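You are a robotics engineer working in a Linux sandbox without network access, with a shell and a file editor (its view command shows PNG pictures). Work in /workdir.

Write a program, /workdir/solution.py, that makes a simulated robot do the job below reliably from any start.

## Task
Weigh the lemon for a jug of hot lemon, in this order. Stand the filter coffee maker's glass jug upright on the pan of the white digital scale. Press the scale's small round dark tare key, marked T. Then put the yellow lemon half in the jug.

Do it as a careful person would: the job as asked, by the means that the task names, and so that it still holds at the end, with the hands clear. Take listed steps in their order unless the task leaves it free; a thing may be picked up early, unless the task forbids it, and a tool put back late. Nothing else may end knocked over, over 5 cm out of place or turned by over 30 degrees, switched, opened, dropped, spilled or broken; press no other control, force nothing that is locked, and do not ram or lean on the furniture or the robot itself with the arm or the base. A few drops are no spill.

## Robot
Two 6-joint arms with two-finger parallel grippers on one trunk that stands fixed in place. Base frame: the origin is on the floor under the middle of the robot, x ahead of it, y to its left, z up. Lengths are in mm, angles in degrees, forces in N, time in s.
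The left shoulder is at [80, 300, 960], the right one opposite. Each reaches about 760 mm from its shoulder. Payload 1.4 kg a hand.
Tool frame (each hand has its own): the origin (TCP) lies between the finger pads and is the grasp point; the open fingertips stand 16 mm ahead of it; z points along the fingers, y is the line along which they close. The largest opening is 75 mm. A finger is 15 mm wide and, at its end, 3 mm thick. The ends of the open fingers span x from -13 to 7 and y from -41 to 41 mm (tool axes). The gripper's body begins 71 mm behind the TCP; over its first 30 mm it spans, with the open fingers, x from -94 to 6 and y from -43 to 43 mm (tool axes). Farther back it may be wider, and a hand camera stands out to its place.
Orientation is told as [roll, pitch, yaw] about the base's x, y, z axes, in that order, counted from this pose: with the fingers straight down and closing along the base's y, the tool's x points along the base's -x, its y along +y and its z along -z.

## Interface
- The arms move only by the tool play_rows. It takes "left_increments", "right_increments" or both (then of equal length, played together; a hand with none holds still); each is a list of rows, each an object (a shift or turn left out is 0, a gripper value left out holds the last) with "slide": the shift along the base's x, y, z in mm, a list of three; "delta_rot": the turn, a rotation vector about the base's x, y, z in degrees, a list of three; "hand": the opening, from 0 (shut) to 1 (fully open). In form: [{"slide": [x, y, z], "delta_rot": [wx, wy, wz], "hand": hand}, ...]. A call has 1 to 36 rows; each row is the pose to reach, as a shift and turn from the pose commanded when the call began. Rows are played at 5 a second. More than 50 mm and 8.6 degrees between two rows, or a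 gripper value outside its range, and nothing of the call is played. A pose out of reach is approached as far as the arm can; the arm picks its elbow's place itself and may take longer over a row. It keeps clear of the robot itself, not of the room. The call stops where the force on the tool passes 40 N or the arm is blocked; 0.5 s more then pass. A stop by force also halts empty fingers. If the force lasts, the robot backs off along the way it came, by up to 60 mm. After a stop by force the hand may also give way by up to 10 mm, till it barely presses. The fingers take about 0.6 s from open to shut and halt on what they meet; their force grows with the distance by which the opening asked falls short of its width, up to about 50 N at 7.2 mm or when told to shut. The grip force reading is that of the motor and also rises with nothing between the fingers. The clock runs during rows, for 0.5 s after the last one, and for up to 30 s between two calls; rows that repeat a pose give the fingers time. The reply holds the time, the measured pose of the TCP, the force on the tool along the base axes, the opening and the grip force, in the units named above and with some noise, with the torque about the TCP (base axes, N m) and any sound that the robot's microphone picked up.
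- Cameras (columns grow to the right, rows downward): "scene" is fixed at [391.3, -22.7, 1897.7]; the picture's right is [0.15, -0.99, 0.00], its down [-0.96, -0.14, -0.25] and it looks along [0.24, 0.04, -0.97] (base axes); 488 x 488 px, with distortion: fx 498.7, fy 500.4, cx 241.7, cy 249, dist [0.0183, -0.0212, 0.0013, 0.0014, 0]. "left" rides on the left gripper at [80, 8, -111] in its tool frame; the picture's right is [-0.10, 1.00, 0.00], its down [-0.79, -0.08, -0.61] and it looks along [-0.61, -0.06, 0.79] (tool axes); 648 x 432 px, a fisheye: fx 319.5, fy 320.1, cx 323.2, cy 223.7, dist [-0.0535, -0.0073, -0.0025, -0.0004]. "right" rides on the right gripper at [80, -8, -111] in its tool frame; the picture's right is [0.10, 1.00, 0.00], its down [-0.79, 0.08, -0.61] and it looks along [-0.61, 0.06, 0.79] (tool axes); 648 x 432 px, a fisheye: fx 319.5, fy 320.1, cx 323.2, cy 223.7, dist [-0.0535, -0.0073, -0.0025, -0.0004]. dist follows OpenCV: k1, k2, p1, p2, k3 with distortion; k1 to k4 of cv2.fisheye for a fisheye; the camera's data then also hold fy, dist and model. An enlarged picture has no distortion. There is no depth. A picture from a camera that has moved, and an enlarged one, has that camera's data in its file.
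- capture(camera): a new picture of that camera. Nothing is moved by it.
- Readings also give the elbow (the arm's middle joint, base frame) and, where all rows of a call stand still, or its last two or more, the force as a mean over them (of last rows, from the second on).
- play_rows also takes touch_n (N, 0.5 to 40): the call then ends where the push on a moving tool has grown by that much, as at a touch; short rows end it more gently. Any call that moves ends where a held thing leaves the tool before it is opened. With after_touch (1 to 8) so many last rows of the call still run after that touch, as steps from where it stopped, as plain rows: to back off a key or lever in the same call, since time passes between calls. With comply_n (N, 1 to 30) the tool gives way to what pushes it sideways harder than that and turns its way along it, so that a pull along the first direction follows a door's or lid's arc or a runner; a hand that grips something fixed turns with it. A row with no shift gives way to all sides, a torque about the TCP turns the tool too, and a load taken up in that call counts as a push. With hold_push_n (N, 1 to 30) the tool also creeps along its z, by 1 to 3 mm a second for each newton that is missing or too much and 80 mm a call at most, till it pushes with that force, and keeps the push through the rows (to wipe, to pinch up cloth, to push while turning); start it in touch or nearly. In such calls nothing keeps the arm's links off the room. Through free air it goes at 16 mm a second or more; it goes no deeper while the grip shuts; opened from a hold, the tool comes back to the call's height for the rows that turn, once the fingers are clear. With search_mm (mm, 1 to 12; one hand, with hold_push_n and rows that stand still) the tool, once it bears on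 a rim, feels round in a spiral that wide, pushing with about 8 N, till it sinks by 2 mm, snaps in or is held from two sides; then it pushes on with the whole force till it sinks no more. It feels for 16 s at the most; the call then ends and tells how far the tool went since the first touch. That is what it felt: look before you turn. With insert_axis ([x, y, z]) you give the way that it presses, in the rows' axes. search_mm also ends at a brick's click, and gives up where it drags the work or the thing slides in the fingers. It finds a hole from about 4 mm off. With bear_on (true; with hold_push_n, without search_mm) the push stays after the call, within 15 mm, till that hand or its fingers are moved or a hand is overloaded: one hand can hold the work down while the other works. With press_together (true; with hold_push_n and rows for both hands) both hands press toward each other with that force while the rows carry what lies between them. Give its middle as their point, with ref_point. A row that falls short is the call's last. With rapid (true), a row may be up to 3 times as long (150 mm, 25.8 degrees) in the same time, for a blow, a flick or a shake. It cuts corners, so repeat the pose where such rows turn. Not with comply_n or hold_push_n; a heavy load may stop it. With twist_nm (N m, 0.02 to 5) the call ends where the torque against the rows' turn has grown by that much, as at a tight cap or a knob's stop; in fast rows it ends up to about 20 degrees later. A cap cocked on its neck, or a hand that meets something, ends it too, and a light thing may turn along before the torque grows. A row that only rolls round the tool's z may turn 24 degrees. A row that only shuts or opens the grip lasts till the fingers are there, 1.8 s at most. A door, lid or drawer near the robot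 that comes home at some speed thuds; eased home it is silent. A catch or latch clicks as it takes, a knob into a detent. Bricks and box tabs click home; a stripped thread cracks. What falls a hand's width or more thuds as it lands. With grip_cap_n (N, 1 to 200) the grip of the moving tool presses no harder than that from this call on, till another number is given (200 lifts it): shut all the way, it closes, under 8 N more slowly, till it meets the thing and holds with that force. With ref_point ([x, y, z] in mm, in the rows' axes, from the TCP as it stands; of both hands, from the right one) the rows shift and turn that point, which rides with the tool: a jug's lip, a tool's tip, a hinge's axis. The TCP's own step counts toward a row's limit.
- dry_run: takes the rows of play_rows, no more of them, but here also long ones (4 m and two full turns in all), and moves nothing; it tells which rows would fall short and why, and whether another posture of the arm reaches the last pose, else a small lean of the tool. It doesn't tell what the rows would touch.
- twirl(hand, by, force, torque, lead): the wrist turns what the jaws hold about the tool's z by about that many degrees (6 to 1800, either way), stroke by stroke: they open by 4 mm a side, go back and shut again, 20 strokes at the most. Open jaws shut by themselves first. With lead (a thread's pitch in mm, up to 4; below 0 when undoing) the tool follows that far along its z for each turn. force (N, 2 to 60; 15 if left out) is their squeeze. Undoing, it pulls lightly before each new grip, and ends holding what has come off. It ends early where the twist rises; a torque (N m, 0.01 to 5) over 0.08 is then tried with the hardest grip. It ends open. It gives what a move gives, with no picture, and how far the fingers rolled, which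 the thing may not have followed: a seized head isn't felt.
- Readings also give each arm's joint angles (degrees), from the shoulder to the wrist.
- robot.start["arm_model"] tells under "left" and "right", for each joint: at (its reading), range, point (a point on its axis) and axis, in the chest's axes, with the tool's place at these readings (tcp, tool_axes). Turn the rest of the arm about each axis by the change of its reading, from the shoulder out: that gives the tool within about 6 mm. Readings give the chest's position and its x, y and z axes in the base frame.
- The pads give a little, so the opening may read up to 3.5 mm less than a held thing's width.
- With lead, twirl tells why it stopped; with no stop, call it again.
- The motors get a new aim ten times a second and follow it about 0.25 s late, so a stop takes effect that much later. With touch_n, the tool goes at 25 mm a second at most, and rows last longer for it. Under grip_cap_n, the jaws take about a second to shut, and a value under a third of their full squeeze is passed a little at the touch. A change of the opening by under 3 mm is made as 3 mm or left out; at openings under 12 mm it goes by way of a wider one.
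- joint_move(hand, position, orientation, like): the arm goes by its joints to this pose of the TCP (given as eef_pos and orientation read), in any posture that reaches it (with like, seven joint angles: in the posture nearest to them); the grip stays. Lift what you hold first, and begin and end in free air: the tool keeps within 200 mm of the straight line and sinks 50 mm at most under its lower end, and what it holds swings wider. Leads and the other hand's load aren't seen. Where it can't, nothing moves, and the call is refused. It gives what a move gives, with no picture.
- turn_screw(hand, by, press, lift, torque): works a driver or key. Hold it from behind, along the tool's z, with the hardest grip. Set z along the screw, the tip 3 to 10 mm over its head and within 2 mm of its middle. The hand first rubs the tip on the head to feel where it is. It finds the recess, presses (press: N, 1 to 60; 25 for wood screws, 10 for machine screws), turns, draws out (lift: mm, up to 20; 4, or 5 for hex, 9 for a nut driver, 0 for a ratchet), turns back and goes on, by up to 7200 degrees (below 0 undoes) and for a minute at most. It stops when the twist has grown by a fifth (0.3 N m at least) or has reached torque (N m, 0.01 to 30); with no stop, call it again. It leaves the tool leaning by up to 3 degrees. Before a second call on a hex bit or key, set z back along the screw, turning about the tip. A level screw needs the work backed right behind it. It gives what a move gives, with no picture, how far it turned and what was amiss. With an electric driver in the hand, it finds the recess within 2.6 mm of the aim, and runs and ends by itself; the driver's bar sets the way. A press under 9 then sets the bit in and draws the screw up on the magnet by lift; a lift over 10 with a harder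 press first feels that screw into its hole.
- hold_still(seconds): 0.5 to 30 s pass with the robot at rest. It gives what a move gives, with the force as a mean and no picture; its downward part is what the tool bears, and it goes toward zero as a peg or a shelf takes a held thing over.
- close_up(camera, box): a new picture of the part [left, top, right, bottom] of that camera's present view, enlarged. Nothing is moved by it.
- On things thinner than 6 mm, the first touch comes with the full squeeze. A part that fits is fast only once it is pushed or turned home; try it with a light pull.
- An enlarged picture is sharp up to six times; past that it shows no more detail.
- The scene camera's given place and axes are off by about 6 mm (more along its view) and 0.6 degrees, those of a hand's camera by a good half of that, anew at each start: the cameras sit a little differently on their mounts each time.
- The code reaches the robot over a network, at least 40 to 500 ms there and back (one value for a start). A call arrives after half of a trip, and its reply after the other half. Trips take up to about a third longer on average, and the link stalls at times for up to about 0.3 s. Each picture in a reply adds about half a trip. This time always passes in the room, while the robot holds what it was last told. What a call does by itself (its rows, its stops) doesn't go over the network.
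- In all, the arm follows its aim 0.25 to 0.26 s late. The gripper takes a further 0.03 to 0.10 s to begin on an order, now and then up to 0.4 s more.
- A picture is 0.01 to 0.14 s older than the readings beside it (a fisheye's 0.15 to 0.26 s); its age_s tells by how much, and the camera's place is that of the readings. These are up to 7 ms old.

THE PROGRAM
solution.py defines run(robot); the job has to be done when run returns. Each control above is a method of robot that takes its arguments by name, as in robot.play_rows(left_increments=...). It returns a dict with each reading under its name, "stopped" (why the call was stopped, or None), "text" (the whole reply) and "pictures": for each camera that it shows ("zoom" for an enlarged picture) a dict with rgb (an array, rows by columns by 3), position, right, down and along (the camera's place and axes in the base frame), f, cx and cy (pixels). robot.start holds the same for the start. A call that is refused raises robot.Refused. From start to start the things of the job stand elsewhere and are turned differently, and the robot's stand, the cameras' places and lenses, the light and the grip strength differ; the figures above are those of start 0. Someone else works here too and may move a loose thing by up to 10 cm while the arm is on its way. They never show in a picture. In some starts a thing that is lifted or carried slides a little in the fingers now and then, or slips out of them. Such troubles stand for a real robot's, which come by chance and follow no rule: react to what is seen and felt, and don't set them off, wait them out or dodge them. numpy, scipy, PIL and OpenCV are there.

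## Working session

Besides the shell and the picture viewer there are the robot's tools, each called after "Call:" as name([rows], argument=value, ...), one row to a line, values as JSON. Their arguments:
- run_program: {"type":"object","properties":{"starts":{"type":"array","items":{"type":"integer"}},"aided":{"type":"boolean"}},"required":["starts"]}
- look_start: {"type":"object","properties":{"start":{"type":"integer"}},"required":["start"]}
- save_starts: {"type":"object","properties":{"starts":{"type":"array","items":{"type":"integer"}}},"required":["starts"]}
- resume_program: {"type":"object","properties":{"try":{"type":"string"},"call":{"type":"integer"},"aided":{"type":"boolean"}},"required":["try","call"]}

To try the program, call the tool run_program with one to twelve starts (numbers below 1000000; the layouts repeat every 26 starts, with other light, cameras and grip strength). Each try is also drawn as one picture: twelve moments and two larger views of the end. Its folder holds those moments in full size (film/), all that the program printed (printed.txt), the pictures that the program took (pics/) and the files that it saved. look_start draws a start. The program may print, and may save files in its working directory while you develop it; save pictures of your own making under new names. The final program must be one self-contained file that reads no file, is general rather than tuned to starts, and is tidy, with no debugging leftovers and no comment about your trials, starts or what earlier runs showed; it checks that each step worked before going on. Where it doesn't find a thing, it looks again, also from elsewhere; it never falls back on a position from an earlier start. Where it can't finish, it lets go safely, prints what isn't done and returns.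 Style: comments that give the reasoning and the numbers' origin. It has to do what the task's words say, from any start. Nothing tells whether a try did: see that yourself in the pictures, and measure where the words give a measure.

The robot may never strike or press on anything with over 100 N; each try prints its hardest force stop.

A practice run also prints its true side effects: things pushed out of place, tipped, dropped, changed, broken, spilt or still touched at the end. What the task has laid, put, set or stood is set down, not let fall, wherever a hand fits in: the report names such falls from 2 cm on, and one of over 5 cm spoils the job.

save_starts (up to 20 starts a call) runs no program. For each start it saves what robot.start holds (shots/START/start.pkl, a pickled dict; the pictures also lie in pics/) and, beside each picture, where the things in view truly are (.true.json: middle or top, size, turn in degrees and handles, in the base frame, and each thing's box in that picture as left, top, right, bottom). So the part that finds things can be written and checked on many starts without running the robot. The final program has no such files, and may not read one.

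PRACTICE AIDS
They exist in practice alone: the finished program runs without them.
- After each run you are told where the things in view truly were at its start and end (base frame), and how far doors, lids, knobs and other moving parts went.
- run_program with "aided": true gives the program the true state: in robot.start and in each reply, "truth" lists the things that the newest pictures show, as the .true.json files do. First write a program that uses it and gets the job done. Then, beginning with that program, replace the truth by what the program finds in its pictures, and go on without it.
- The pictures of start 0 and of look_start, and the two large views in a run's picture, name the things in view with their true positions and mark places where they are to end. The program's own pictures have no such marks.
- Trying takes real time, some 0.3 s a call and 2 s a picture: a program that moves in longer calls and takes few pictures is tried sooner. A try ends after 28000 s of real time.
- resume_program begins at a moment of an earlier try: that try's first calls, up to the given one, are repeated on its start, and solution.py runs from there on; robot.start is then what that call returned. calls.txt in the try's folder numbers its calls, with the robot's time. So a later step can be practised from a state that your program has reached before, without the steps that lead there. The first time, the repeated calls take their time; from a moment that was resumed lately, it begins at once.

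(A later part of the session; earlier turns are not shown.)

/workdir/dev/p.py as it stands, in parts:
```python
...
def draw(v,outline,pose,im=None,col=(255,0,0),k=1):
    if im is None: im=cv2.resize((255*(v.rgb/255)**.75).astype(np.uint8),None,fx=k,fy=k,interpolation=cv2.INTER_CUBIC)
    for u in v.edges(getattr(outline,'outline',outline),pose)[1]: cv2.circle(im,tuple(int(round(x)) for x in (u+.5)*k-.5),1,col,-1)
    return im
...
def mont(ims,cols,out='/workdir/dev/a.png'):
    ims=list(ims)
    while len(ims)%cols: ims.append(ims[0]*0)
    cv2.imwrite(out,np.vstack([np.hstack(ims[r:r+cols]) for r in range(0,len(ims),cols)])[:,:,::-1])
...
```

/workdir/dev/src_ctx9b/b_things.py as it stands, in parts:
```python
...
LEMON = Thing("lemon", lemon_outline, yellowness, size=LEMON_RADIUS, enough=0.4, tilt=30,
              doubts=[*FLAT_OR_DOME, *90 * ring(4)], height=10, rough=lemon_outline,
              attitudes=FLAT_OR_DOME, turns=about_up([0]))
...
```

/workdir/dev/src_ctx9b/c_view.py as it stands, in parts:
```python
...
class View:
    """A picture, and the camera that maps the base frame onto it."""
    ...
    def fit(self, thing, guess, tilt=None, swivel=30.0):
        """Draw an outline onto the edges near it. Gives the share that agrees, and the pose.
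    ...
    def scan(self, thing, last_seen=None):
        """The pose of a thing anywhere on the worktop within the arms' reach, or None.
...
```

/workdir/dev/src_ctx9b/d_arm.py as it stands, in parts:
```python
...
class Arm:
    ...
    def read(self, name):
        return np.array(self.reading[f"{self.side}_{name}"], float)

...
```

```bash
cd /workdir; sed -n 1,330p src/e_job.py
```

```text
class Overhead:
    """The fixed camera, with the same ways of looking as an arm."""

    def __init__(self, robot):
        self.robot = robot

    def look(self):
        return View(self.robot.capture(camera="scene")["pictures"]["scene"])

    def close_up(self, box):
        return View(self.robot.close_up(camera="scene", box=box)["pictures"]["zoom"])


# ---------------------------------------------------------------- the job

ATTEMPTS = 10  # at each step

# Where a hand waits: short of the things, with all of the worktop in its camera's view.
REST = {"left": Pose([460, 250, 970], tool_axes(0, 65)),
        "right": Pose([400, -300, 970], tool_axes(0, 45))}

# The hand on the jug's handle, in the jug's frame. Nearly level fingers pass under the filter.
# They go in till just short of the glass, so that their broad part lies on the straight bar.
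JUG_LEAN = 70
JUG_GRIP = Pose([-78, 0, 72], tool_axes(0, JUG_LEAN))
PINCH = np.array([-8.0, 0.0, -22.0])  # where the bar then lies, in the tool frame
DRAW_OUT = 160.0  # drawn back by its handle, the jug clears the machine's foot after 135
JUG_WEIGHT = 2.94  # N; the scale shows 300 g
JUG_MASS_CENTRE = np.array([-8.0, 0.0, 60.0])
# The lemon's foot in the tool frame, when the back of an open finger lies on its top.
UNDER_FINGER = np.array([-2.0, 41 + LEMON_RADIUS, 9.0])


def fingertips_at(place, heading, lean):
    axes = tool_axes(heading, lean)
    return Pose(place - axes @ TIP, axes)


def before_grip(hand, height=38):
    """A pose on the hand's steep way down to a grip."""
    return hand.shifted(height * (UP - 0.4 * level(heading_of(hand.axes[:, 2]))))


def foot_of(lemon):
    """The point of the worktop under the lemon, whether it lies flat, leans or is on its dome."""
    return lemon.place - np.sin(np.radians(min(lemon.tilt, 90))) * LEMON_RADIUS * UP


def off_scale(place):
    """The horizontal way from the scale to a place given in its frame; none on the scale."""
    return np.r_[place[:2] - place[:2].clip(-SCALE_HALF, SCALE_HALF), 0]


def clear_of_scale(place, gap):
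    """The nearest place on the worktop that is so far from the scale, in the scale's frame."""
    away = off_scale(place)
    clear = place + unit(away) * max(gap - np.linalg.norm(away), 0)
    return np.r_[clear[:2], -SCALE_HEIGHT]


class Job:
    """The three steps, each of which can be begun again after a setback.

    Each camera and arm places things up to 30 mm off in its own way. So every fine move
    goes by a picture from the hand that makes it, and the scale and the jug are kept as
    the last camera saw them.
    """

    def __init__(self, robot):
        self.left, self.right = self.arms = Arm(robot, "left"), Arm(robot, "right")
        self.overhead = Overhead(robot)
        self.scale = self.jug = self.hot_plate = None
        self.stood = None  # the jug in the scale's frame, once it stands on the pan
        self.tare_force = 0  # N that pressed the key, once it has been pressed
        self.way_back = {}  # for an arm that holds something: the poses to where it can let go

    # -- looking

    def find(self, thing, cameras, last_seen=None):
        """Search the whole worktop; if that fails, again with the hands turned aside."""
        for swing in 0, 30, -30:
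            for camera in cameras:
                if camera in self.arms:
                    camera.move(REST[camera.side].turned(swing * UP))
                pose = camera.look().scan(thing, last_seen)
                if pose is not None:
                    return pose
        raise Setback(f"the {thing.name} can't be found")

    @staticmethod
    def sight(view, thing, guess, spread, **freedom):
        pose = view.locate(thing, guess, spread, **freedom)
        require(pose is not None, f"the {thing.name} isn't seen where it should be")
        return pose

    def note_scale(self, scale):
        self.scale = scale
        if self.stood is not None:
            self.jug = scale.carrying(self.stood)

    def find_scale(self):
        """Search for the scale. If it hasn't been moved, an earlier and closer sight is kept."""
        found = self.find(SCALE, [self.overhead, self.right, self.left], self.scale)
        if self.stood is None or apart(found.place, self.scale.place) > 40:
            self.note_scale(Pose.upright(found.place, found.heading))

    def sight_scale(self, view, spread):
        view.cover(self.jug.to_base(JUG_HULL))
        guess = Pose.upright(self.scale.place, self.scale.heading)
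        self.note_scale(self.sight(view, SCALE, guess, spread))

    def jug_on_scale(self):
        return self.scale.inverse().carrying(self.jug)

    def enlarge(self, cameras, middle, radius):
        """From each camera in turn: a close view of a part of the scale, and the scale in it."""
        for camera in cameras:
            view = camera.look()
            view.cover(self.jug.to_base(JUG_HULL))
            scale = view.locate(SCALE, self.scale, 50)
            if scale is not None:
                around = view.project(scale.to_base(middle + radius * ring(8))).clip(0, view.size)
                yield camera.close_up([*around.min(0), *around.max(0)]), scale

    def digits_shown(self, *cameras):
        for view, scale in self.enlarge(cameras, DISPLAY, 45):
            digits = view.digits(scale)
            if digits is not None:
                return digits
        raise Setback("the display can't be read")

    # -- common moves

    def get_ready(self):
        for arm in self.arms:
            arm.go_by_joints(REST[arm.side])
            arm.calibrate()
            arm.level_look(heading_too=True)

    @staticmethod
    def from_rest(arm):
        return apart(arm.pose.place, REST[arm.side].place)

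    def room_for(self, *way):
        """How far the open hand keeps from the scale and the jug on a way through these poses."""
        poses = [pose for start, goal in zip(way, way[1:]) for pose in start.way_to(goal, 12, 6)]
        parts = np.vstack([pose.to_base(HAND_HULL) for pose in [way[0], *poses]])
        on_scale, on_jug = self.scale.to_own(parts), self.jug.to_own(parts)
        outside = (np.c_[np.abs(on_scale[:, :2]) - SCALE_HALF, on_scale[:, 2]],
                   np.c_[np.hypot(*on_jug.T[:2]) - JUG_RADIUS, on_jug[:, 2] - JUG_HEIGHT])
        return min(cdist(on_jug, HANDLE_BALLS).min() - HANDLE_RADIUS,
                   *(np.linalg.norm(each.clip(0), axis=1).min() for each in outside))

    def clearest(self, options):
        """From pairs of a cost and a way, the way with the best room for its cost, or None.

        Room counts up to 15 mm, which is about how far off the arm may be between two looks.
        """
        rooms = [(self.room_for(*way), cost, way) for cost, way in options]
        return best_of((min(room, 15) - cost, way) for room, cost, way in rooms if room > 3)

    def way_round(self, arm, goal):
        """The poses that take a hand past the jug to a goal, or None.

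        If the straight way is tight, it goes and turns farther aside, farther back or higher up.
        """
        start = arm.pose
        aside = level(heading_of(start.place + goal.place - 2 * self.jug.place))
        options = [(0, [start, goal])]
        for shift in 40 * aside, -80 * level(0), -160 * level(0), 130 * UP:
            detour = start.shifted(shift), goal.shifted(shift)
            if all(map(arm.reaches, detour)):
                options.append((np.linalg.norm(shift) / 30, [start, *detour, goal]))
        way = self.clearest(options)
        return way and way[1:]

    def go_round(self, arm, goal, speed=120):
        way = self.way_round(arm, goal)
        require(way, "the jug is in the hand's way")
        arm.move(*way, speed=speed)

    def withdraw(self, arm):
        """Back out along the fingers, and go to rest."""
        rest, back = REST[arm.side], min(80, self.from_rest(arm) / 2)
        if back > 5:
            arm.move(arm.pose.shifted(-back * arm.pose.axes[:, 2]))
            way = self.way_round(arm, rest) if self.stood else None
            arm.move(*(way or [rest]), opening=FULL_OPENING)
            arm.go_by_joints(rest)
            arm.level_look(heading_too=True)

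    def let_go(self):
        """Put down what a hand still holds, and bring both to rest, the busy one first."""
        for arm in sorted(self.arms, key=lambda arm: -self.from_rest(arm)):
            if arm in self.way_back:
                way, self.way_back[arm] = self.way_back[arm], []  # a blocked way is tried once
                if arm.holds:
                    if way:
                        distances = [np.linalg.norm(pose.place - arm.pose.place) for pose in way]
                        arm.move(*way[np.argmin(distances):], speed=80)
                    arm.set_down()
                arm.release()
                del self.way_back[arm]
            self.withdraw(arm)

    # -- the jug

    def stand_jug(self):
        self.find_scale()
        self.jug = self.find(JUG, [self.left, self.overhead, self.right], self.jug)
        if self.hot_plate is None:
            self.hot_plate = self.jug.place
        for _ in range(8):
            arm, spot = self.plan_carry()
            if arm is self.left:
                self.withdraw(self.right)
            else:  # its wrist swings far to the left behind the handle
                self.left.move(REST["left"].shifted([0, 120, 0]))
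            self.take_jug(arm)
            self.carry_jug(arm, spot)
            arm.move(arm.pose.shifted(-50 * arm.pose.axes[:, 2]), speed=60)
            arm.move(self.on_handle(110, 60))
            view = arm.level_look()
            self.jug = self.sight(view, JUG, self.jug, 30, tilt=2.0)
            self.sight_scale(view, 30)
            seen = self.jug_on_scale()
            # The jug stands on a ring 104 across, and the pan is 140 wide.
            if apart(seen.place, PAN) < 15 and seen.tilt < 6:
                self.let_go()
                require(self.tare_force or self.digits_shown(self.overhead, self.right) == 3,
                        "the scale doesn't show the jug's weight")
                self.stood = seen
                return
        raise Setback("the jug doesn't stand on the pan")

    def check_jug(self):
        """Look whether the jug is still on the pan. If not, it has to be stood there again."""
        for camera in self.right, self.overhead:
            view = camera.look()
            jug = view.locate(JUG, self.jug, 50)
            view.cover((jug or self.jug).to_base(JUG_HULL))
            scale = view.locate(SCALE, self.scale, 50)
            if jug and scale:
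                # From above, distances are uncertain; but the jug's foot is level with the pan.
                sight, height = unit(jug.place - view.camera.place), scale.to_own(jug.place)[2]
                # It was stood within 15 mm, and from this far it is seen up to 7 mm off.
                if apart(jug.place - height * sight[2] * sight, scale.to_base(PAN)) < 22:
                    return
        self.stood = None
        raise Setback("the jug is no longer on the pan")

    def plan_carry(self):
        """The arm that takes the jug, and where it is to stand it in the scale's frame."""
        grip = self.on_handle()
        able = [arm for arm in self.arms if arm.reaches(grip) and arm.reaches(self.on_handle(110))]
        require(able, "the jug's handle is out of reach")
        pan, options = self.scale.to_base(PAN), []
        for arm in able:
            # From 25 degrees to the left on, the handle leaves the key and the display free.
            spot = Pose.upright(PAN, min(wrap(arm.bearing(pan) - self.scale.heading), -25))
            over_pan = self.scale.carrying(spot).carrying(JUG_GRIP).shifted(25 * UP)
            if arm.reaches(over_pan, spare=25):
                options.append((min(arm.elbow_at(grip), arm.elbow_at(over_pan)), (arm, spot)))
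        if options:
            return best_of(options)
        # The pan is too far for the arm at the handle. So it stands the jug beside the scale,
        # as far forward as it comes out of the machine, with the handle between the arms.
        x, y, _ = self.scale.to_own(self.hot_plate)
        beside = [x - DRAW_OUT, np.copysign(SCALE_HALF[1] + JUG_RADIUS + 35, y), -SCALE_HEIGHT]
        return max(able, key=lambda arm: arm.elbow_at(grip)), Pose.upright(beside, -10)

    def in_machine(self):
        return apart(self.jug.place, self.hot_plate) < 70

    def on_handle(self, back=0, up=0):
        """The hand on the jug's handle, or so far short of it and over it.

        If the jug leans back, the fingers are steeper, or the camera would meet the worktop.
        """
        grip, ahead = self.jug.carrying(JUG_GRIP), level(self.jug.heading)
        too_flat = max(180 - grip.tilt - JUG_LEAN - 3, 0)
        grip = grip.turned(1.5 * too_flat * np.cross(UP, ahead), about=grip.to_base(PINCH))
        return grip.shifted(up * UP - back * ahead)

    def take_jug(self, arm):
        for back, up, spread in (110, 50, 50), (55, 8, 15), (15, 0, 10):
            arm.move(self.on_handle(back, up), speed=60 + back / 2)
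            view = arm.level_look()
            self.jug = self.sight(view, JUG, self.jug, spread)
            if up > 40 and not self.in_machine():
                self.sight_scale(view, spread)
        arm.move(self.on_handle(), speed=40)
        self.way_back[arm] = []
        arm.grip(0, force=200)
        require(8 < arm.opening < 22, "the fingers missed the jug's handle")  # it is 15 thick

    def look_in_hand(self, arm, held):
        """Find the held jug, which may have swung nose down or slid along its handle."""
        view, hand = arm.level_look(), arm.pose
        guesses = [hand.carrying(held.shifted(slid * -held.axes[:, 2]).turned([0, swung, 0], PINCH))
                   for slid in range(0, 46, 15) for swung in range(-12, 37, 6)]
        jug = view.best(JUG, view.search(JUG, guesses, 10)[:5], tilt=4.0, swivel=3.0)
        self.jug = jug or hand.carrying(held)
        require(jug is not None and arm.holds, "the jug has left the hand")
        return view

    def carry_jug(self, arm, spot):
        """Carry the jug to a spot in the scale's frame, or a nearer one if it slides in the hand.

        It goes a finger's width over the surface, so that it can't fall far, and in short
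        legs with a look after each.
        """
        held = arm.pose.inverse().carrying(self.jug)
        arm.load = -JUG_WEIGHT * UP, held.to_base(JUG_MASS_CENTRE)
        scale_unseen = self.in_machine()
        # It is lifted on a slant. Straight up, a stretched arm has the friction of both elbow and
        # shoulder against it, and lags so far that the robot takes it for blocked.
        slant = UP - 0.4 * level(self.jug.heading)
        if self.in_machine():
            # The filter's holder is 20 mm over the rim, and the worktop 38 under the foot.
            out = self.jug.shifted(8 * UP - DRAW_OUT * level(self.jug.heading))
            # Turned to the right, the hand gets the scale into its view.
            turned = Pose.upright(out.place - 15 * UP, self.scale.heading + min(spot.heading, -25))
            self.way_back[arm] = [out.carrying(held.inverse())]
            arm.move(arm.pose.shifted(8 * slant), speed=30)
            arm.move(out.carrying(held.inverse()), turned.carrying(held.inverse()), speed=70)
        else:
            arm.move(arm.pose.shifted(20 * slant), speed=30)
```

```bash
cd /workdir; sed -n 330,620p src/e_job.py
```

```text
            arm.move(arm.pose.shifted(20 * slant), speed=30)

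        def hand_for(place, height, swing=0):
            """The hand's pose with the jug over a place, and its lowest point at a height."""
            standing = Pose.upright(np.r_[place[:2], height + sag], seen.heading + swing)
            axes = tool_axes(heading_of(arm.pose.axes[:, 2]) + swing, JUG_LEAN)
            return Pose(self.scale.to_base(standing.to_base(pinched)) - axes @ PINCH, axes)

        for _ in range(20):
            view = self.look_in_hand(arm, held)
            # From lower than 35 mm the scale is seen edge on.
            if scale_unseen or view.camera.place[2] - self.scale.place[2] > 35:
                self.sight_scale(view, 50 if scale_unseen else 25)
                scale_unseen = False
            seen, pinch = self.jug_on_scale(), arm.pose.to_base(PINCH)
            # As it is set down by its handle, the jug rocks about 10 mm forward.
            pinched = self.jug.to_own(pinch) - [10, 0, 0]
            # Where it would come to stand, and how much lower than a straight one it hangs.
            here = self.scale.to_own(pinch) - turn(seen.heading * UP) @ pinched
            height = seen.to_base(JUG_HULL)[:, 2].min()
            sag = max(here[2] - height, 0)
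            far, gap = apart(here, spot.place), np.linalg.norm(off_scale(here))
            # The nearest place where the whole foot bears. A jug that has slid isn't lifted
            # on the way there, or it would be squeezed out at the top of its handle.
            refuge = clear_of_scale(here, JUG_RADIUS + 25) if gap else PAN
            self.way_back[arm] = [hand_for(refuge, height - 10)]
            if pinched[2] - held.to_own(PINCH)[2] > 12 or seen.tilt > 16:
                arm.move(*self.way_back[arm], speed=40)
                spot = Pose.upright(refuge, seen.heading)
                break
            if far < 5:
                break
            # A jug that sinks on the way must not shove the scale by more than 35 mm.
            stride = np.clip(gap - JUG_RADIUS + 35, 35, 100) if gap else 100
            part = min(stride / far, 1)
            goal = here + part * (spot.place - here)
            by_scale = min(gap, np.linalg.norm(off_scale(goal))) < JUG_RADIUS + 25
            if by_scale and gap and height < 7:  # it rises before it goes over the scale's edge
                part, goal = 0, here
            swing = part * wrap(spot.heading - seen.heading)
            arm.move(hand_for(goal, 14 if by_scale else 14 - SCALE_HEIGHT, swing),
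                     speed=np.clip(far, 30, 90))
        arm.set_down()
        arm.release()
        del self.way_back[arm]
        self.jug = self.scale.carrying(spot)

    # -- the tare key

    def press_tare(self):
        self.find_scale()
        self.check_jug()
        if self.tare_force and self.lemon_in_jug():
            return  # the jug was only put back; another press would take off the lemon's weight
        key = self.scale.to_base(KEY)
        able = [arm for arm in (self.right, self.left)
                if arm.reaches(fingertips_at(key, arm.bearing(key), 38), spare=15)]
        require(able, "the tare key is out of reach")
        arm = able[0]
        heading = arm.bearing(key)

        def over_key(height):
            # As the soft arm bears down, its fingertips draw back about 3 mm before they touch.
            place = self.scale.to_base(KEY + height * UP) + 3 * level(heading)
            return fingertips_at(place, heading, 38)

        def aim(height, spread):
            arm.move(over_key(height), speed=40 + height, opening=0)
            self.sight_scale(arm.look(), spread)

        aim(70, 50)
        # A key may take from 2 to 40 N; no harder than it needs, nor less than it has needed.
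        for force in np.maximum([7, 14, 25, 38], self.tare_force):
            aim(20, 15)
            aim(5, 10)
            arm.push_down(force, TIP)
            arm.move(over_key(40), speed=60)
            if self.digits_shown(arm, self.overhead) == 1:
                self.tare_force = force
                return self.withdraw(arm)
        raise Setback("the display doesn't go to zero")

    # -- the lemon

    def add_lemon(self):
        self.find_scale()
        self.check_jug()
        if not self.lemon_in_jug():
            lemon = self.find(LEMON, [self.right, self.overhead, self.left])
            arm = self.right
            self.drop_lemon(arm, self.take_lemon(arm, lemon))
            self.withdraw(arm)
            self.check_jug()
            require(self.lemon_in_jug(), "the lemon isn't seen in the jug")
        require(self.digits_shown(self.overhead, self.right) == 2,
                "the scale doesn't show the lemon's weight")

    def lemon_in_jug(self):
        """Whether there is yellow on the jug's floor, seen from above."""
        radii = 50 * np.sqrt(np.arange(30) / 30)  # rings of equal area
        floor = self.stood.to_base(np.multiply.outer(radii, ring(30)) + 15 * UP)
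        for view, scale in self.enlarge([self.overhead], self.stood.place, 100):
            colours = view.sample(view.rgb, view.project(scale.to_base(floor)))
            # Brought to one brightness, the lemon gives over 1.5 and the cream collar about 0.5.
            yellow = yellowness(colours * 100 / (colours[..., 1:2] + 10)) > 1
            return np.mean(yellow) > 0.02  # it covers a quarter, but the collar may hide most
        return False

    def lookout(self, arm, lemon):
        """A pose short of the lemon and over it, from which the hand's camera sees it well."""
        foot, options = foot_of(lemon), []
        for swing in range(-45, 46, 15):
            heading = arm.bearing(foot) + swing
            for farther in 0, 50, 100:
                short = max(apart(foot, arm.pivots[0]) - 600, 60) + farther
                hand = fingertips_at(foot + 85 * UP - short * level(heading), heading, 44)
                if arm.reaches(hand):
                    options.append((abs(swing) / 15 + farther / 20, [hand]))
        way = self.clearest(options)
        require(way, "the hand can't get near the lemon")
        return way[0]

    def lemon_grip(self, arm, lemon):
        """The hand around the lemon's widest part with its fingertips on the worktop, or None.

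        Fingers that pinch the dome anywhere else may squeeze it out. At a lean of 55 degrees
        the camera, which hangs under the hand, comes down to the worktop.
        """
        foot, ahead = foot_of(lemon), 1 if lemon.tilt < 90 else 6
        options = []
        for swing in range(-60, 61, 10):
            heading = arm.bearing(foot) + swing
            # A nearly straight arm moves unsteadily, so it keeps some reach to spare.
            for lean, spare in (35, 35), (40, 30), (44, 25), (48, 20), (51, 15):
                hand = fingertips_at(foot + ahead * level(heading), heading, lean)
                if arm.reaches(hand, spare):
                    # The way is checked down to 8 mm over it, as the lemon may lie on the scale.
                    way = [before_grip(hand), hand.shifted(8 * UP)]
                    options.append((abs(swing) / 15 - spare / 10, way))
                    break
        way = self.clearest(options)
        return way and way[-1].shifted(-8 * UP)

    def plan_drag(self, arm, foot):
        """The hand's way over the lemon's foot, onto its top, and on to where it can be gripped.

        Rolled on its side, the hand has its camera beside it: it can lie flatter, and so
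        reaches 100 mm farther. But it is then 200 mm wide, and may have to turn off the jug.
        """
        def beside_scale(place):  # 60 mm leave room for a finger
            x, y, z = self.scale.to_own(place)
            return self.scale.to_base([x, np.copysign(max(abs(y), SCALE_HALF[1] + 60), y), z])

        bearing, excess = arm.bearing(foot), max(apart(foot, arm.pivots[0]) - 620, 0)
        stops = [foot, beside_scale(foot), beside_scale(foot - excess * level(bearing))]
        options = []
        for roll, swing in product((90, -90), range(-60, 61, 10)):
            for lean in range(60, 86, 5):
                axes = tool_axes(bearing + swing, lean) @ turn(roll * UP)
                under = axes @ (UNDER_FINGER * [1, -np.sign(axes[2, 1]), 1])
                way = [Pose(place - under, axes) for place in stops]
                if arm.reaches(way[0], spare=15):
                    short = way[0].shifted(50 * UP - 50 * level(bearing + swing))
                    # On the right is the sink's wall. So the wrist keeps to the left if it can,
                    # and the camera, which passes over that wall, points to the right.
                    cost = abs(swing + 20) / 15 + (4 if axes[1, 0] > 0 else 0)
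                    options.append((cost, [short, *way]))
                    break
        way = self.clearest(options)
        require(way, "the lemon lies out of reach")
        return way

    def draw_lemon_in(self, arm, lemon):
        """Drag the lemon under the back of a finger; gives where it should then lie."""
        planned = foot_of(lemon)
        short, on_top, *stops = self.plan_drag(arm, planned)
        self.go_round(arm, short, speed=80)
        lemon = self.sight(arm.look(), SAME_LEMON, lemon, 30)
        arm.move(on_top.shifted(foot_of(lemon) - planned + 15 * UP), speed=80)
        lemon = arm.look().locate(SAME_LEMON, lemon, 15) or lemon  # the finger may hide it
        error = foot_of(lemon) - planned
        arm.move(on_top.shifted(error + 3 * UP), speed=30)
        arm.load = 3 * UP, TIP  # N; soft food dents from 7 on
        try:
            arm.move(arm.pose, *(stop.shifted(error * UP) for stop in stops), speed=40)
        finally:
            arm.load = None
        arm.move(stops[-1].shifted(60 * UP), speed=60)
        return lemon.shifted(stops[-1].place - on_top.place - error * [1, 1, 0])

    def take_lemon(self, arm, lemon):
        """Grip and lift the lemon; gives its pose in the tool frame."""
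        # From afar, its height is the least certain part of its place.
        lemon = lemon.shifted((COUNTER - foot_of(lemon)[2]) * UP)
        for _ in range(4):
            self.go_round(arm, self.lookout(arm, lemon))
            lemon = self.sight(arm.look(), LEMON, lemon, 50)
            hand = self.lemon_grip(arm, lemon)
            if hand is not None:
                break
            lemon = self.draw_lemon_in(arm, lemon)
        require(hand is not None, "the lemon can't be reached")
        self.go_round(arm, before_grip(hand), speed=60)
        for height, speed, shaded in (4, 60, False), (0, 20, True):
            # In the hand's shade it may not be seen; closing the fingers then tells.
            seen = arm.look().locate(SAME_LEMON, lemon, 15) or shaded and lemon
            # The open fingers have 11 mm to spare on each side.
            require(seen and apart(seen.place, lemon.place) < 11, "the lemon has been moved")
            hand, lemon = hand.shifted(seen.place - lemon.place), seen
            arm.move(hand.shifted(height * UP), speed=speed)
        # Touch the worktop and ease off it: its friction would stall so light a grip.
        arm.push_down(1.5, TIP)
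        arm.relax()
        self.way_back[arm] = [hand.shifted(20 * UP)]
        arm.grip(0, force=12)
        gripped = arm.opening
        require(20 < gripped < 56, "the fingers missed the lemon")  # it is 52 across and 26 high
        held = arm.pose.inverse().carrying(lemon)
        arm.load = -LEMON_WEIGHT * UP, held.place
        arm.move(before_grip(hand, 25), speed=40)
        require(arm.holds and arm.opening > gripped - 6, "the lemon slips in the fingers")
        return held

    def in_mouth(self, arm, height):
        """The hand with its fingertips so far over the rim, its camera clear of the handle."""
        mouth = self.jug.to_base(JUG_HEIGHT * UP)
        aside = wrap(arm.bearing(mouth) - self.jug.heading)
        heading = self.jug.heading + np.copysign(max(abs(aside), 45), aside)
        for lean in range(45, 71, 5):
            if arm.reaches(fingertips_at(mouth + 45 * UP, heading, lean), spare=20):
                return fingertips_at(mouth + height * UP, heading, lean)
        raise Setback("the jug's mouth is out of reach")

    def drop_lemon(self, arm, held):
        """Let the lemon go just inside the jug's mouth; the hand doesn't fit in farther."""
        above = self.in_mouth(arm, 35)
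        # It goes low as far as there is open worktop, up to 180 mm from the jug, and rises there.
        side = level(heading_of(arm.pose.place - above.place))
        beside = above.shifted(np.clip(apart(arm.pose.place, above.place), 125, 180) * side)
        low = Pose(np.r_[beside.place[:2], arm.pose.place[2] + 25], arm.pose.axes)
        self.way_back[arm][:0] = above, beside, low
        arm.move(low, beside, above)
        for height, spread in (18, 25), (8, 10):
            view = arm.look()
            view.cover(arm.pose.carrying(held).to_base(LEMON_HULL))
            self.jug = self.sight(view, JUG, self.jug, spread)
            require(apart(self.jug_on_scale().place, PAN) < 35, "the jug has been moved")
            arm.move(self.in_mouth(arm, height), speed=50)
        arm.move(self.in_mouth(arm, -15), speed=30)
        del self.way_back[arm]
        arm.grip(60)
        arm.load = None
        arm.move(self.in_mouth(arm, 30), speed=50)


def run(robot):
    job = Job(robot)
    steps = [(job.get_ready, "getting ready"),
             (job.stand_jug, "standing the jug on the scale"),
             (job.press_tare, "pressing the tare key"),
             (job.add_lemon, "putting the lemon in the jug")]

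    def succeeds(action, name):
        try:
            action()
            return True
        except (Setback, robot.Refused) as trouble:
            print(f"Setback in {name}: {trouble}")
            return False

    done, attempts = 0, [0] * len(steps)
    while done < len(steps):
        if attempts[done] == ATTEMPTS:
            print("Not done:", ", ".join(name for _, name in steps[done:]))
            return
        attempts[done] += 1
        if succeeds(*steps[done]):
            done += 1
        else:
            any(succeeds(job.let_go, "letting go") for _ in range(3))
            if job.stood is None:  # the later steps need the jug on the pan
                done = min(done, 1)
    print("Done: the jug stands on the tared scale, with the lemon in it.")
```

```bash
cd /workdir; cat dev/p.py; cat dev/inj.py; cat dev/inj.sh; cat dev/mkpre.py; cat dev/build.sh; cat dev/hook.py; cat dev/probe.py
```

```text
import pickle,sys,time
for f in 'a_base b_things c_view d_arm e_job'.split(): exec(compile(open(f'/workdir/src/{f}.py').read(),f,'exec'))
np.set_printoptions(precision=1,suppress=True,linewidth=200)
S=[3,6,8,12,13,16,18,19,20,22,25,27]
class Rb: pass
def data(s):
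    st,log,mv=pickle.load(open(f'/workdir/runs/010_start{s}/log.pkl','rb')); return st,{t:(side,r,p) for t,side,r,p in log},{t['name']:t for t in st['truth']}
def arm(st,side,r):
    rb=Rb(); rb.start=st; a=Arm(rb,side); a.reading=r; return a
def draw(v,outline,pose,im=None,col=(255,0,0),k=1):
    if im is None: im=cv2.resize((255*(v.rgb/255)**.75).astype(np.uint8),None,fx=k,fy=k,interpolation=cv2.INTER_CUBIC)
    for u in v.edges(getattr(outline,'outline',outline),pose)[1]: cv2.circle(im,tuple(int(round(x)) for x in (u+.5)*k-.5),1,col,-1)
    return im
def crop(im,c,w,h): return cv2.getRectSubPix(im,(w,h),(float(round(c[0])),float(round(c[1]))))
def mont(ims,cols,out='/workdir/dev/a.png'):
    ims=list(ims)
    while len(ims)%cols: ims.append(ims[0]*0)
    cv2.imwrite(out,np.vstack([np.hstack(ims[r:r+cols]) for r in range(0,len(ims),cols)])[:,:,::-1])
def use(a,L,tag):
    a.reading=L[tag][1]; a.robot.capture=lambda camera:{'pictures':{camera:L[tag][2]}}; return a
def truth(T):
    sc=Pose.upright(np.array(T['kitchen scale']['centre'])+9*UP,T['kitchen scale']['yaw']+90)
    h=T['coffee jug']['yaw']+180; ax=np.array(T['coffee jug']['handles'][0])+103*level(h); ax[2]=828
    return sc,Pose.upright(ax,h),Pose.upright(np.array(T['lemon half']['centre'])-13*UP,0)
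import sys,glob,re
for d in sorted(glob.glob(f'/workdir/runs/{sys.argv[1]}_*'),key=lambda x:int(x.split('start')[1])):
    TX=re.sub(r'\.0\b','',open(d+'/log.txt').read()); L=TX.split('\n'); o=[]; sc=None
    for l in L:
        m=re.search(r'scale .*true \[(\d+), (\S+),',l)
        if m and not sc: sc=int(m[1]),int(m[2])
        m=re.search(r'INJUG (\w+) (\d+) true \[(\d+), (\S+), (\d+)\] \S+ tilt (\d+)',l)
        if m: o.append(f'\n  #{m[2]} ({int(m[3])-sc[0]},{int(m[4])-sc[1]},{m[5]}) t{m[6]}'+(' IN' if m[1]=='True' else ''))
        if l.startswith('INJECT'): o.append('drop')
        if l.startswith('RAKE'): o.append('rake')
        if l.startswith('SETBACK') and 'injected' not in l: o.append('!'+l[8:60])
        m=re.match(r'r grip #\d+.*\] h (\S+) 0 F.* g (\S+)',l)
        if m and float(m[2])>20: o.append(f'h{m[1]}g{m[2]}')
        if l.startswith('Traceback'): o.append('EXC')
    print(d.split('start')[1],sc,'end',re.findall(r'scale .*true \[(\d+), (\S+),.*\] (\S+)',TX)[-1],' '.join(o))
sh /workdir/dev/build.sh; cat >> /workdir/solution.py <<X
_INJ['left'] = $1; ATTEMPTS = $1 + 8
import builtins
def print(*a, **k):
    if k or not str(a[0]).startswith('Setback'): builtins.print(*a, **k)
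X
import sys,pickle,subprocess
def mk(T={},S={}):
    subprocess.run(['sh','/workdir/dev/build.sh'])
    def key(k):
        st=pickle.load(open(f'/workdir/shots/{k}/start.pkl','rb')); return tuple(st['left_eef_pos'])+tuple(st['right_eef_pos'])
    with open('/workdir/solution.py','a') as f:
        f.write(open('/workdir/dev/pre.py').read()); f.write(f'_TARGETS = {({key(k):v for k,v in T.items()})}\n_SHOVES = {({key(k):v for k,v in S.items()})}\n')
cd /workdir; cat src/*.py > solution.py; [ "$1" = final ] || cat dev/hook.py >> solution.py; python -m pyflakes solution.py 2>/dev/null | head; python -c "import solution"


# ==== dev hook
import pickle, traceback, time
np.set_printoptions(precision=1, suppress=True, linewidth=200)
_L = open('log.txt', 'w'); _views = []; _moves = []; _T = {}; _ims = []
def _log(*a): print(*a, file=_L, flush=True)
_INJ = dict(armed=False, left=0, near=50, span=8, jugs=0, carrying=False, p=0, leg=1000)
class _Robot:
    def __init__(s, r): s._r = r; s.n = 0; s.pic = None
    def __getattr__(s, k):
        v = getattr(s._r, k)
        if not callable(v) or k == 'Refused': return v
        def f(**kw):
            hit = False
            if k == 'play_rows' and _INJ['jugs'] > 0 and _INJ['carrying']:
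                (key, rows), = [(a, b) for a, b in kw.items() if a.endswith('increments')]
                if 25 < np.linalg.norm(rows[-1]['slide'][:2]) < _INJ['leg'] and _INJ['rng'].random() < _INJ['p']:
                    n = int(_INJ['rng'].integers(0, max(len(rows) - 3, 1))); hit = True; _INJ['jugs'] -= 1; _INJ['carrying'] = False
                    kw = {key: [dict(r, hand=0.3) if i >= n else r for i, r in enumerate(rows[:n + 3])]}
                    _log('INJECT jug row', n, 'of', len(rows), _tr('jug'))
            if k == 'play_rows' and _INJ['armed']:
                _INJ['armed'] = False; rows = kw['right_increments']; hit = True
                far = [i for i, r in enumerate(rows) if np.linalg.norm(np.subtract(r['slide'], rows[-1]['slide'])) > _INJ['near']]
                n = int(_INJ['rng'].integers(max(far[-1] - _INJ['span'], 0), far[-1] + 1))
                kw = dict(right_increments=[dict(r, hand=0.9) if i >= n else r for i, r in enumerate(rows[:n + 3])])
                _log('INJECT row', n, 'of', len(rows))
            r = v(**kw); s.n += 1
            if hit and _INJ['p']: s._r.play_rows(**{list(kw)[0]: [dict(hand=0.0)] * 3})
            if hit: r = dict(r, stopped='injected')
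            for t in r.get('truth') or []: _T[t['name']] = t
            if r.get('pictures'): s.pic = list(r['pictures'].values())[0]
            if r['stopped']: _log('  STOP', r['stopped'][:150])
            for l in r['text'].split('\n'):
                if l.startswith('heard') or 'out of reach' in l: _log('  ', s.n, l[:200])
            return r
        return f
def _tr(name):
    t = _T.get({'jug': 'coffee jug', 'scale': 'kitchen scale', 'lemon': 'lemon half'}.get(name))
    if not t: return ''
    if name == 'jug':
        return f"true {np.array(t['centre'][:2]) + 24.5 * level(t['yaw'] + 180)[:2]} z {t['foot_top_z']} h {wrap(t['yaw'] + 180)} tilt {t['tilt']}"
    return f"true {t['centre']} {t['yaw']} tilt {t['tilt']}"
_best = View.best
def best(s, thing, poses, **k):
    poses = list(poses)
    share, pose = max((s.fit(thing, p, **k) for p in poses), key=lambda e: (e[0] >= thing.enough, e[0] - 0.1 * np.sin(np.radians(e[1].tilt)) ** 4), default=(0, None))
    _log(f'  see #{_R.n} v{len(_views)} {thing.name} {share:.2f}', *([] if pose is None else [pose.place, f'h {pose.heading:.1f} tilt {pose.tilt:.1f}']), _tr(thing.name), '' if share >= thing.enough else 'NONE')
    _views.append(dict(n=_R.n, pic=_R.pic, cam=(s.camera.place, s.camera.axes), free=np.packbits(s.free), thing=thing.name, share=share, k=k,
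                       pose=pose and (pose.place, pose.axes), guess=getattr(s, 'guess', None), truth=dict(_T)))
    return pose if share >= thing.enough else None
View.best = best
_loc = View.locate
def locate(s, thing, guess, spread, **k):
    s.guess = (guess.place, guess.axes, spread); return _loc(s, thing, guess, spread, **k)
View.locate = locate
_dig = View.digits
def digits(s, scale):
    d = _dig(s, scale); _log('  digits', _R.n, d)
    _views.append(dict(n=_R.n, pic=_R.pic, cam=(s.camera.place, s.camera.axes), free=np.packbits(s.free), thing='digits', share=d or 0, pose=(scale.place, scale.axes), truth=dict(_T)))
    return d
View.digits = digits
def _wrap_arm(name):
    f = getattr(Arm, name)
    def g(a, *p, **k):
        j0 = a.joints
        try: return f(a, *p, **k)
        finally:
            goal = p[-1] if isinstance(p[-1], Pose) else None
            _log(f'{a.side[0]} {name} #{_R.n} t{a.reading.get("clock")}', a.pose.place, f'h {heading_of(a.pose.axes[:, 2]):.0f}',
                 *([p[0]] if goal is None else ['err', a.pose.place - goal.place, turn_vector(a.pose.axes @ goal.axes.T)]), 'F', a.read('wrist_force'), 'g', a.opening, a.read('grip_force'))
            if a.command is not None: _moves.append((a.side, name, j0, a.joints, a.solve(a.command, a.joints)[0], a.trail.copy(), a.load))
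    setattr(Arm, name, g)
for _n in 'move push_down grip go_by_joints'.split(): _wrap_arm(_n)
_jos = Job.jug_on_scale
def jos(s, *a, **k):
    p = _jos(s, *a, **k); o = ''
    if 'coffee jug' in _T and 'kitchen scale' in _T:
        t, c = _T['coffee jug'], _T['kitchen scale']
        o = f"true {np.array(t['centre'][:2]) + 24.5 * level(t['yaw'] + 180)[:2] - c['centre'][:2]} low {t['foot_top_z'][0] - 808} mid {t['centre'][2] - 64 - 808} tilt {t['tilt']}"
    _log('  REL', p.place, f'tilt {p.tilt:.1f}', o); return p
Job.jug_on_scale = jos
_lij = Job.lemon_in_jug
def lij(s):
    r = _lij(s); _log('  INJUG', r, _R.n, _tr('lemon'))
    _views.append(dict(n=_R.n, pic=_R.pic, cam=(np.zeros(3), np.eye(3)), free=None, thing='injug', share=float(r), pose=None, truth=dict(_T), scale=(s.scale.place, s.scale.axes), stood=(s.stood.place, s.stood.axes))); return r
Job.lemon_in_jug = lij
_dl = Job.draw_lemon_in
def dl(s, a, l):
    _log('RAKE', l.place); p = _dl(s, a, l); _log('  to', p.place); return p
Job.draw_lemon_in = dl
_drop = Job.drop_lemon
def drop(s, a, h):
    if _INJ['left'] > 0: _INJ['left'] -= 1; _INJ['armed'] = True
    return _drop(s, a, h)
Job.drop_lemon = drop
_carry = Job.carry_jug
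def carry(s, a, h):
    _INJ['carrying'] = True
    try: return _carry(s, a, h)
    finally: _INJ['carrying'] = False
Job.carry_jug = carry
_si = Setback.__init__
def si(s, *a): _log('SETBACK', *a); _si(s, *a)
Setback.__init__ = si
_run = run
def run(robot):
    global _R
    _R = _Robot(robot); _INJ['rng'] = np.random.default_rng(int(abs(robot.start['left_eef_pos'][0] * 1000 + robot.start['right_eef_pos'][1] * 77)))
    try: _run(_R)
    except Exception as e:
        _log(traceback.format_exc()); print('EXC', repr(e)[:200])
    finally:
        pickle.dump(({k: v for k, v in robot.start.items() if k != 'pictures'}, _views, _moves), open('log.pkl', 'wb'))
from PIL import Image
def run(robot):
    s = robot.start
    print({k: s[k] for k in s if k.startswith('right_') and k.split('_',1)[1] in ('eef_pos','orientation','joint angles','wrist_force')})
    r = robot.close_up(camera="scene", box=[170, 170, 400, 400])
    for t in r.get('truth') or []:
        if t['name'] in ('coffee jug', 'lemon half'): print(t['name'], t['centre'], t['yaw'], t['tilt'])
    Image.fromarray(r['pictures']['zoom']['rgb']).save('probe.png')
```

```bash
cd /workdir; python3 -c "
from PIL import Image
import glob
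fs=['096_right','099_right','113_right','114_scene','117_zoom','119_right']
W=Image.new('RGB',(648*3,488*2))
for i,f in enumerate(fs):
    im=Image.open('runs/048_start7810/pics/%s.png'%f).convert('RGB'); im.thumbnail((648,488)); W.paste(im,(648*(i%3),488*(i//3)))
W.save('dev/a.png')
"
```

```text
(no output)
```

View /workdir/dev/a.png

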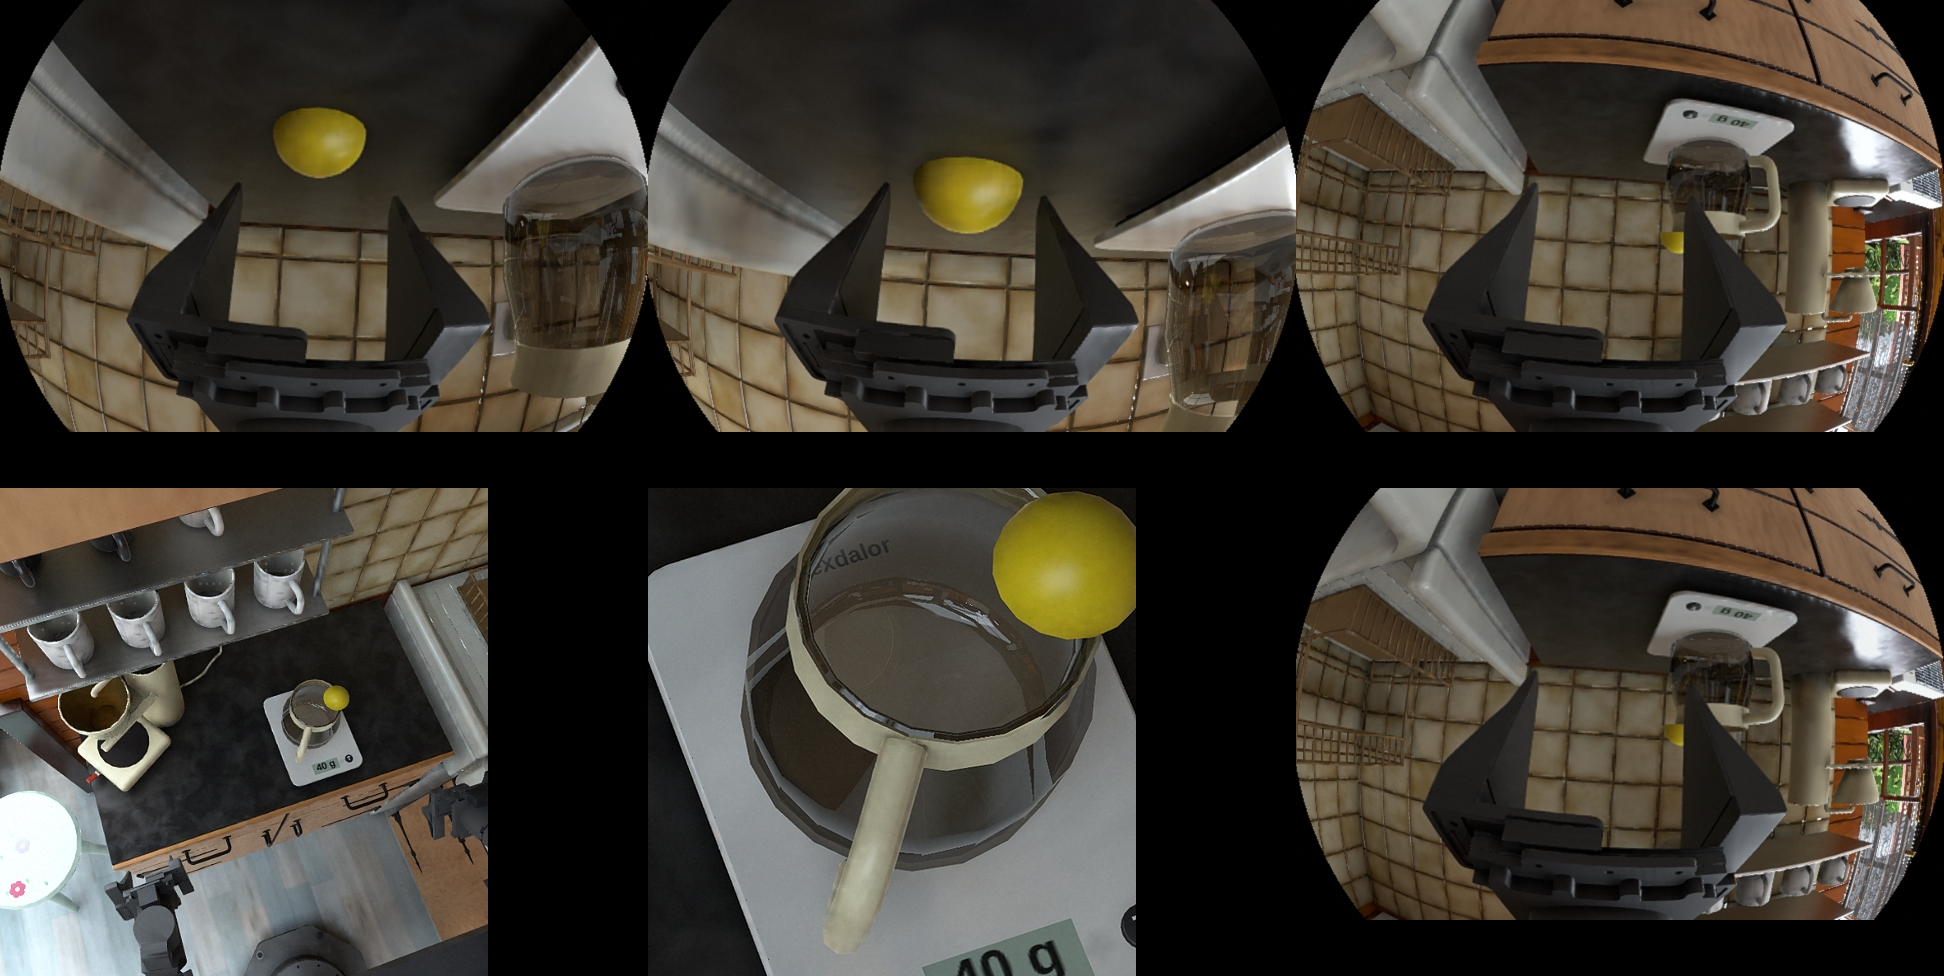

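```bash
cd /workdir; cat > solution.py <<'X'
def run(robot):
    print(robot.start["text"][:1500])
X
```

```text
(no output)
```

Call:
resume_program(try="048_start7810", call=128)

```text
start 7810: the program ran to its end; ended at 291 s after 0 calls; force stops 0; side effects: none; picture: runs/049_start7810/film.png
truly, at the start (base frame, mm): coffee jug middle [740.0, 251.0, 892.0], turned -168.0 degrees; kitchen scale pan top [678.0, -156.0, 808.0], turned -90.0 degrees; kitchen scale tare button middle [574.0, -211.0, 809.0], slid to -0.0 (shut 0.0, open 2.0); lemon half middle [694.0, -329.0, 803.0], turned -130.0 degrees; kitchen scale middle [660.0, -156.0, 799.0], turned -90.0 degrees; corner cupboard second drawer middle [643.0, -250.0, 678.0], slid to 0.0 (shut 0.0, open 266.0); coffee maker switch middle [714.0, 336.0, 814.0], turned to 0.0 degrees (shut 0.0, open 50.0); corner cupboard first drawer middle [643.0, 150.0, 678.0], slid to 0.0 (shut 0.0, open 266.0); coffee filter cone middle [764.0, 256.0, 1023.0], turned -148.0 degrees; filter coffee maker middle [789.0, 216.0, 944.0], turned -148.0 degrees
truly, at the end (base frame, mm): coffee jug middle [658.0, -138.0, 872.0], turned 144.0 degrees; kitchen scale pan top [678.0, -156.0, 808.0], turned -90.0 degrees; kitchen scale tare button middle [574.0, -211.0, 809.0], slid to -0.0 (shut 0.0, open 2.0); lemon half middle [675.0, -196.0, 949.0], turned -114.0 degrees; filter coffee maker middle [789.0, 216.0, 944.0], turned -148.0 degrees; corner cupboard first drawer middle [643.0, 150.0, 678.0], slid to 0.0 (shut 0.0, open 266.0); coffee filter cone middle [764.0, 256.0, 1023.0], turned -148.0 degrees; coffee maker switch middle [714.0, 336.0, 814.0], turned to 0.0 degrees (shut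 0.0, open 50.0); kitchen scale middle [660.0, -156.0, 799.0], turned -90.0 degrees; filter coffee maker cord middle [907.0, 16.0, 817.0]; mug middle [783.0, 132.0, 1228.0], turned -170.0 degrees; filter coffee maker plug middle [948.0, -20.0, 930.0], turned -90.0 degrees; mug middle [783.0, 247.0, 1228.0], turned -170.0 degrees; mug middle [783.0, 17.0, 1228.0], turned -170.0 degrees; mug middle [783.0, -93.0, 1228.0], turned -170.0 degrees
truly, parts that move: kitchen scale tare button slides from 0 (shut) to 2 (open) mm: -0 at the start, -0 to 2 on the way, -0 at the end; corner cupboard second drawer slides from 0 (shut) to 266 (open) mm: 0 at the start, 0 to 0 on the way, 0 at the end; coffee maker switch turns from 0 (shut) to 50 (open) degrees: 0 at the start, 0 to 0 on the way, 0 at the end; corner cupboard first drawer slides from 0 (shut) to 266 (open) mm: 0 at the start, 0 to 0 on the way, 0 at the end
clock: 291.1
left_eef_pos: [460.4, 249.9, 971.0]
left_orientation: [-3.7, -66.7, 5.8]
left_wrist_force: [-0.3, -0.1, 0.5]
left_wrist_torque: [0.0, -0.01, -0.01]
left_grip_width: 75.0
left_grip_force: 0.0
left_joint angles: [11.3, -9.3, 0.0, 139.8, -16.7, 101.9, 6.8]
left_elbow: [38.1, 304.0, 1221.0]
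right_eef_pos: [591.7, 147.0, 921.0]
right_orientation: [-64.3, -2.1, 112.5]
right_wrist_force: [-4.8, -7.1, 1.3]
right_wrist_torque: [0.03, -0.02, 0.03]
right_grip_width: 75.0
right_grip_force: 0.1
right_joint angles: [48.6, 63.9, 0.0, 50.5, 3.6, 112.4, -76.2]
right_elbow: [230.1, -107.1, 1076.1]
right hand out of reach, approached as far as the arm can: row 5 (row 5: the arm would meet the other arm; short by 10.0 mm and 0.0 degrees)
right joints allow a turn about the tool's z of: [190.0, -40.0]
chest position: [-0.1, 0.1, 960.1]
chest axes: [[1.0, 0.0, 0.0], [0.0, 1.0, 0.0], [0.0, 0.0, 1.0]]
```

```bash
cd /workdir; sh dev/build.sh final; cmp solution.py dev/solution_run048.py
```

```text
(no output)
```

```bash
cd /workdir; cat runs/048_start7810/pics/119_right.json; cat > dev/t1.py <<'X'
exec(open('/workdir/dev/p.py').read())
import json,glob
from PIL import Image
def load(f):
    d=json.load(open(f[:-4]+'.json')); d['rgb']=np.array(Image.open(f).convert('RGB')); return d
ims=[]
for n in '119_right 132_right 145_right 164_right 116_scene 121_right 150_right 152_right'.split():
    t=time.time(); v=View(load(f'/workdir/runs/048_start7810/pics/{n}.png'))
    p=v.scan(LEMON)
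    print(n, p and (p.place,p.tilt, v.fit(LEMON,p)[0]), time.time()-t)
    im=draw(v,LEMON,p) if p else v.rgb.astype(np.uint8)
    ims.append(cv2.resize(im,(486,324)))
mont(ims,4)
X
python3 dev/t1.py
```

```text
{"position": [262.7, -302.9, 984.7], "right": [-0.0202, 0.9991, -0.0371], "down": [0.0895, 0.0388, 0.9952], "along": [0.9958, 0.0168, -0.0902], "f": 319.5, "cx": 323.2, "cy": 223.7, "fy": 320.1, "dist": [-0.0535, -0.0073, -0.0025, -0.0004], "model": "fisheye", "age_s": 0.219}119_right (array([831.3, 414. , 818.2]), 149.23785505962218, np.float64(0.504789168771535)) 0.9312305450439453
132_right (array([768.3, 334.8, 835.7]), 150.52916078633393, np.float64(0.5713636233365195)) 0.7569465637207031
145_right (array([713.5, 257.3, 855.4]), 166.89029357434055, np.float64(0.4804383043928732)) 0.8312578201293945
164_right (array([857.7, 446.3, 810. ]), 145.0963220134127, np.float64(0.5445628718295885)) 0.8686983585357666
116_scene (array([ 680.8, -196.7,  910. ]), 3.2391507213344615, np.float64(0.9223639580755446)) 0.5527613162994385
121_right None 1.1310310363769531
150_right (array([1079. ,  402.2,  769.3]), 164.00059571481847, np.float64(0.5296317381568016)) 0.613677978515625
152_right (array([997.6, 373.7, 782.3]), 157.39831809390535, np.float64(0.5718173452083617)) 0.6996307373046875
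```

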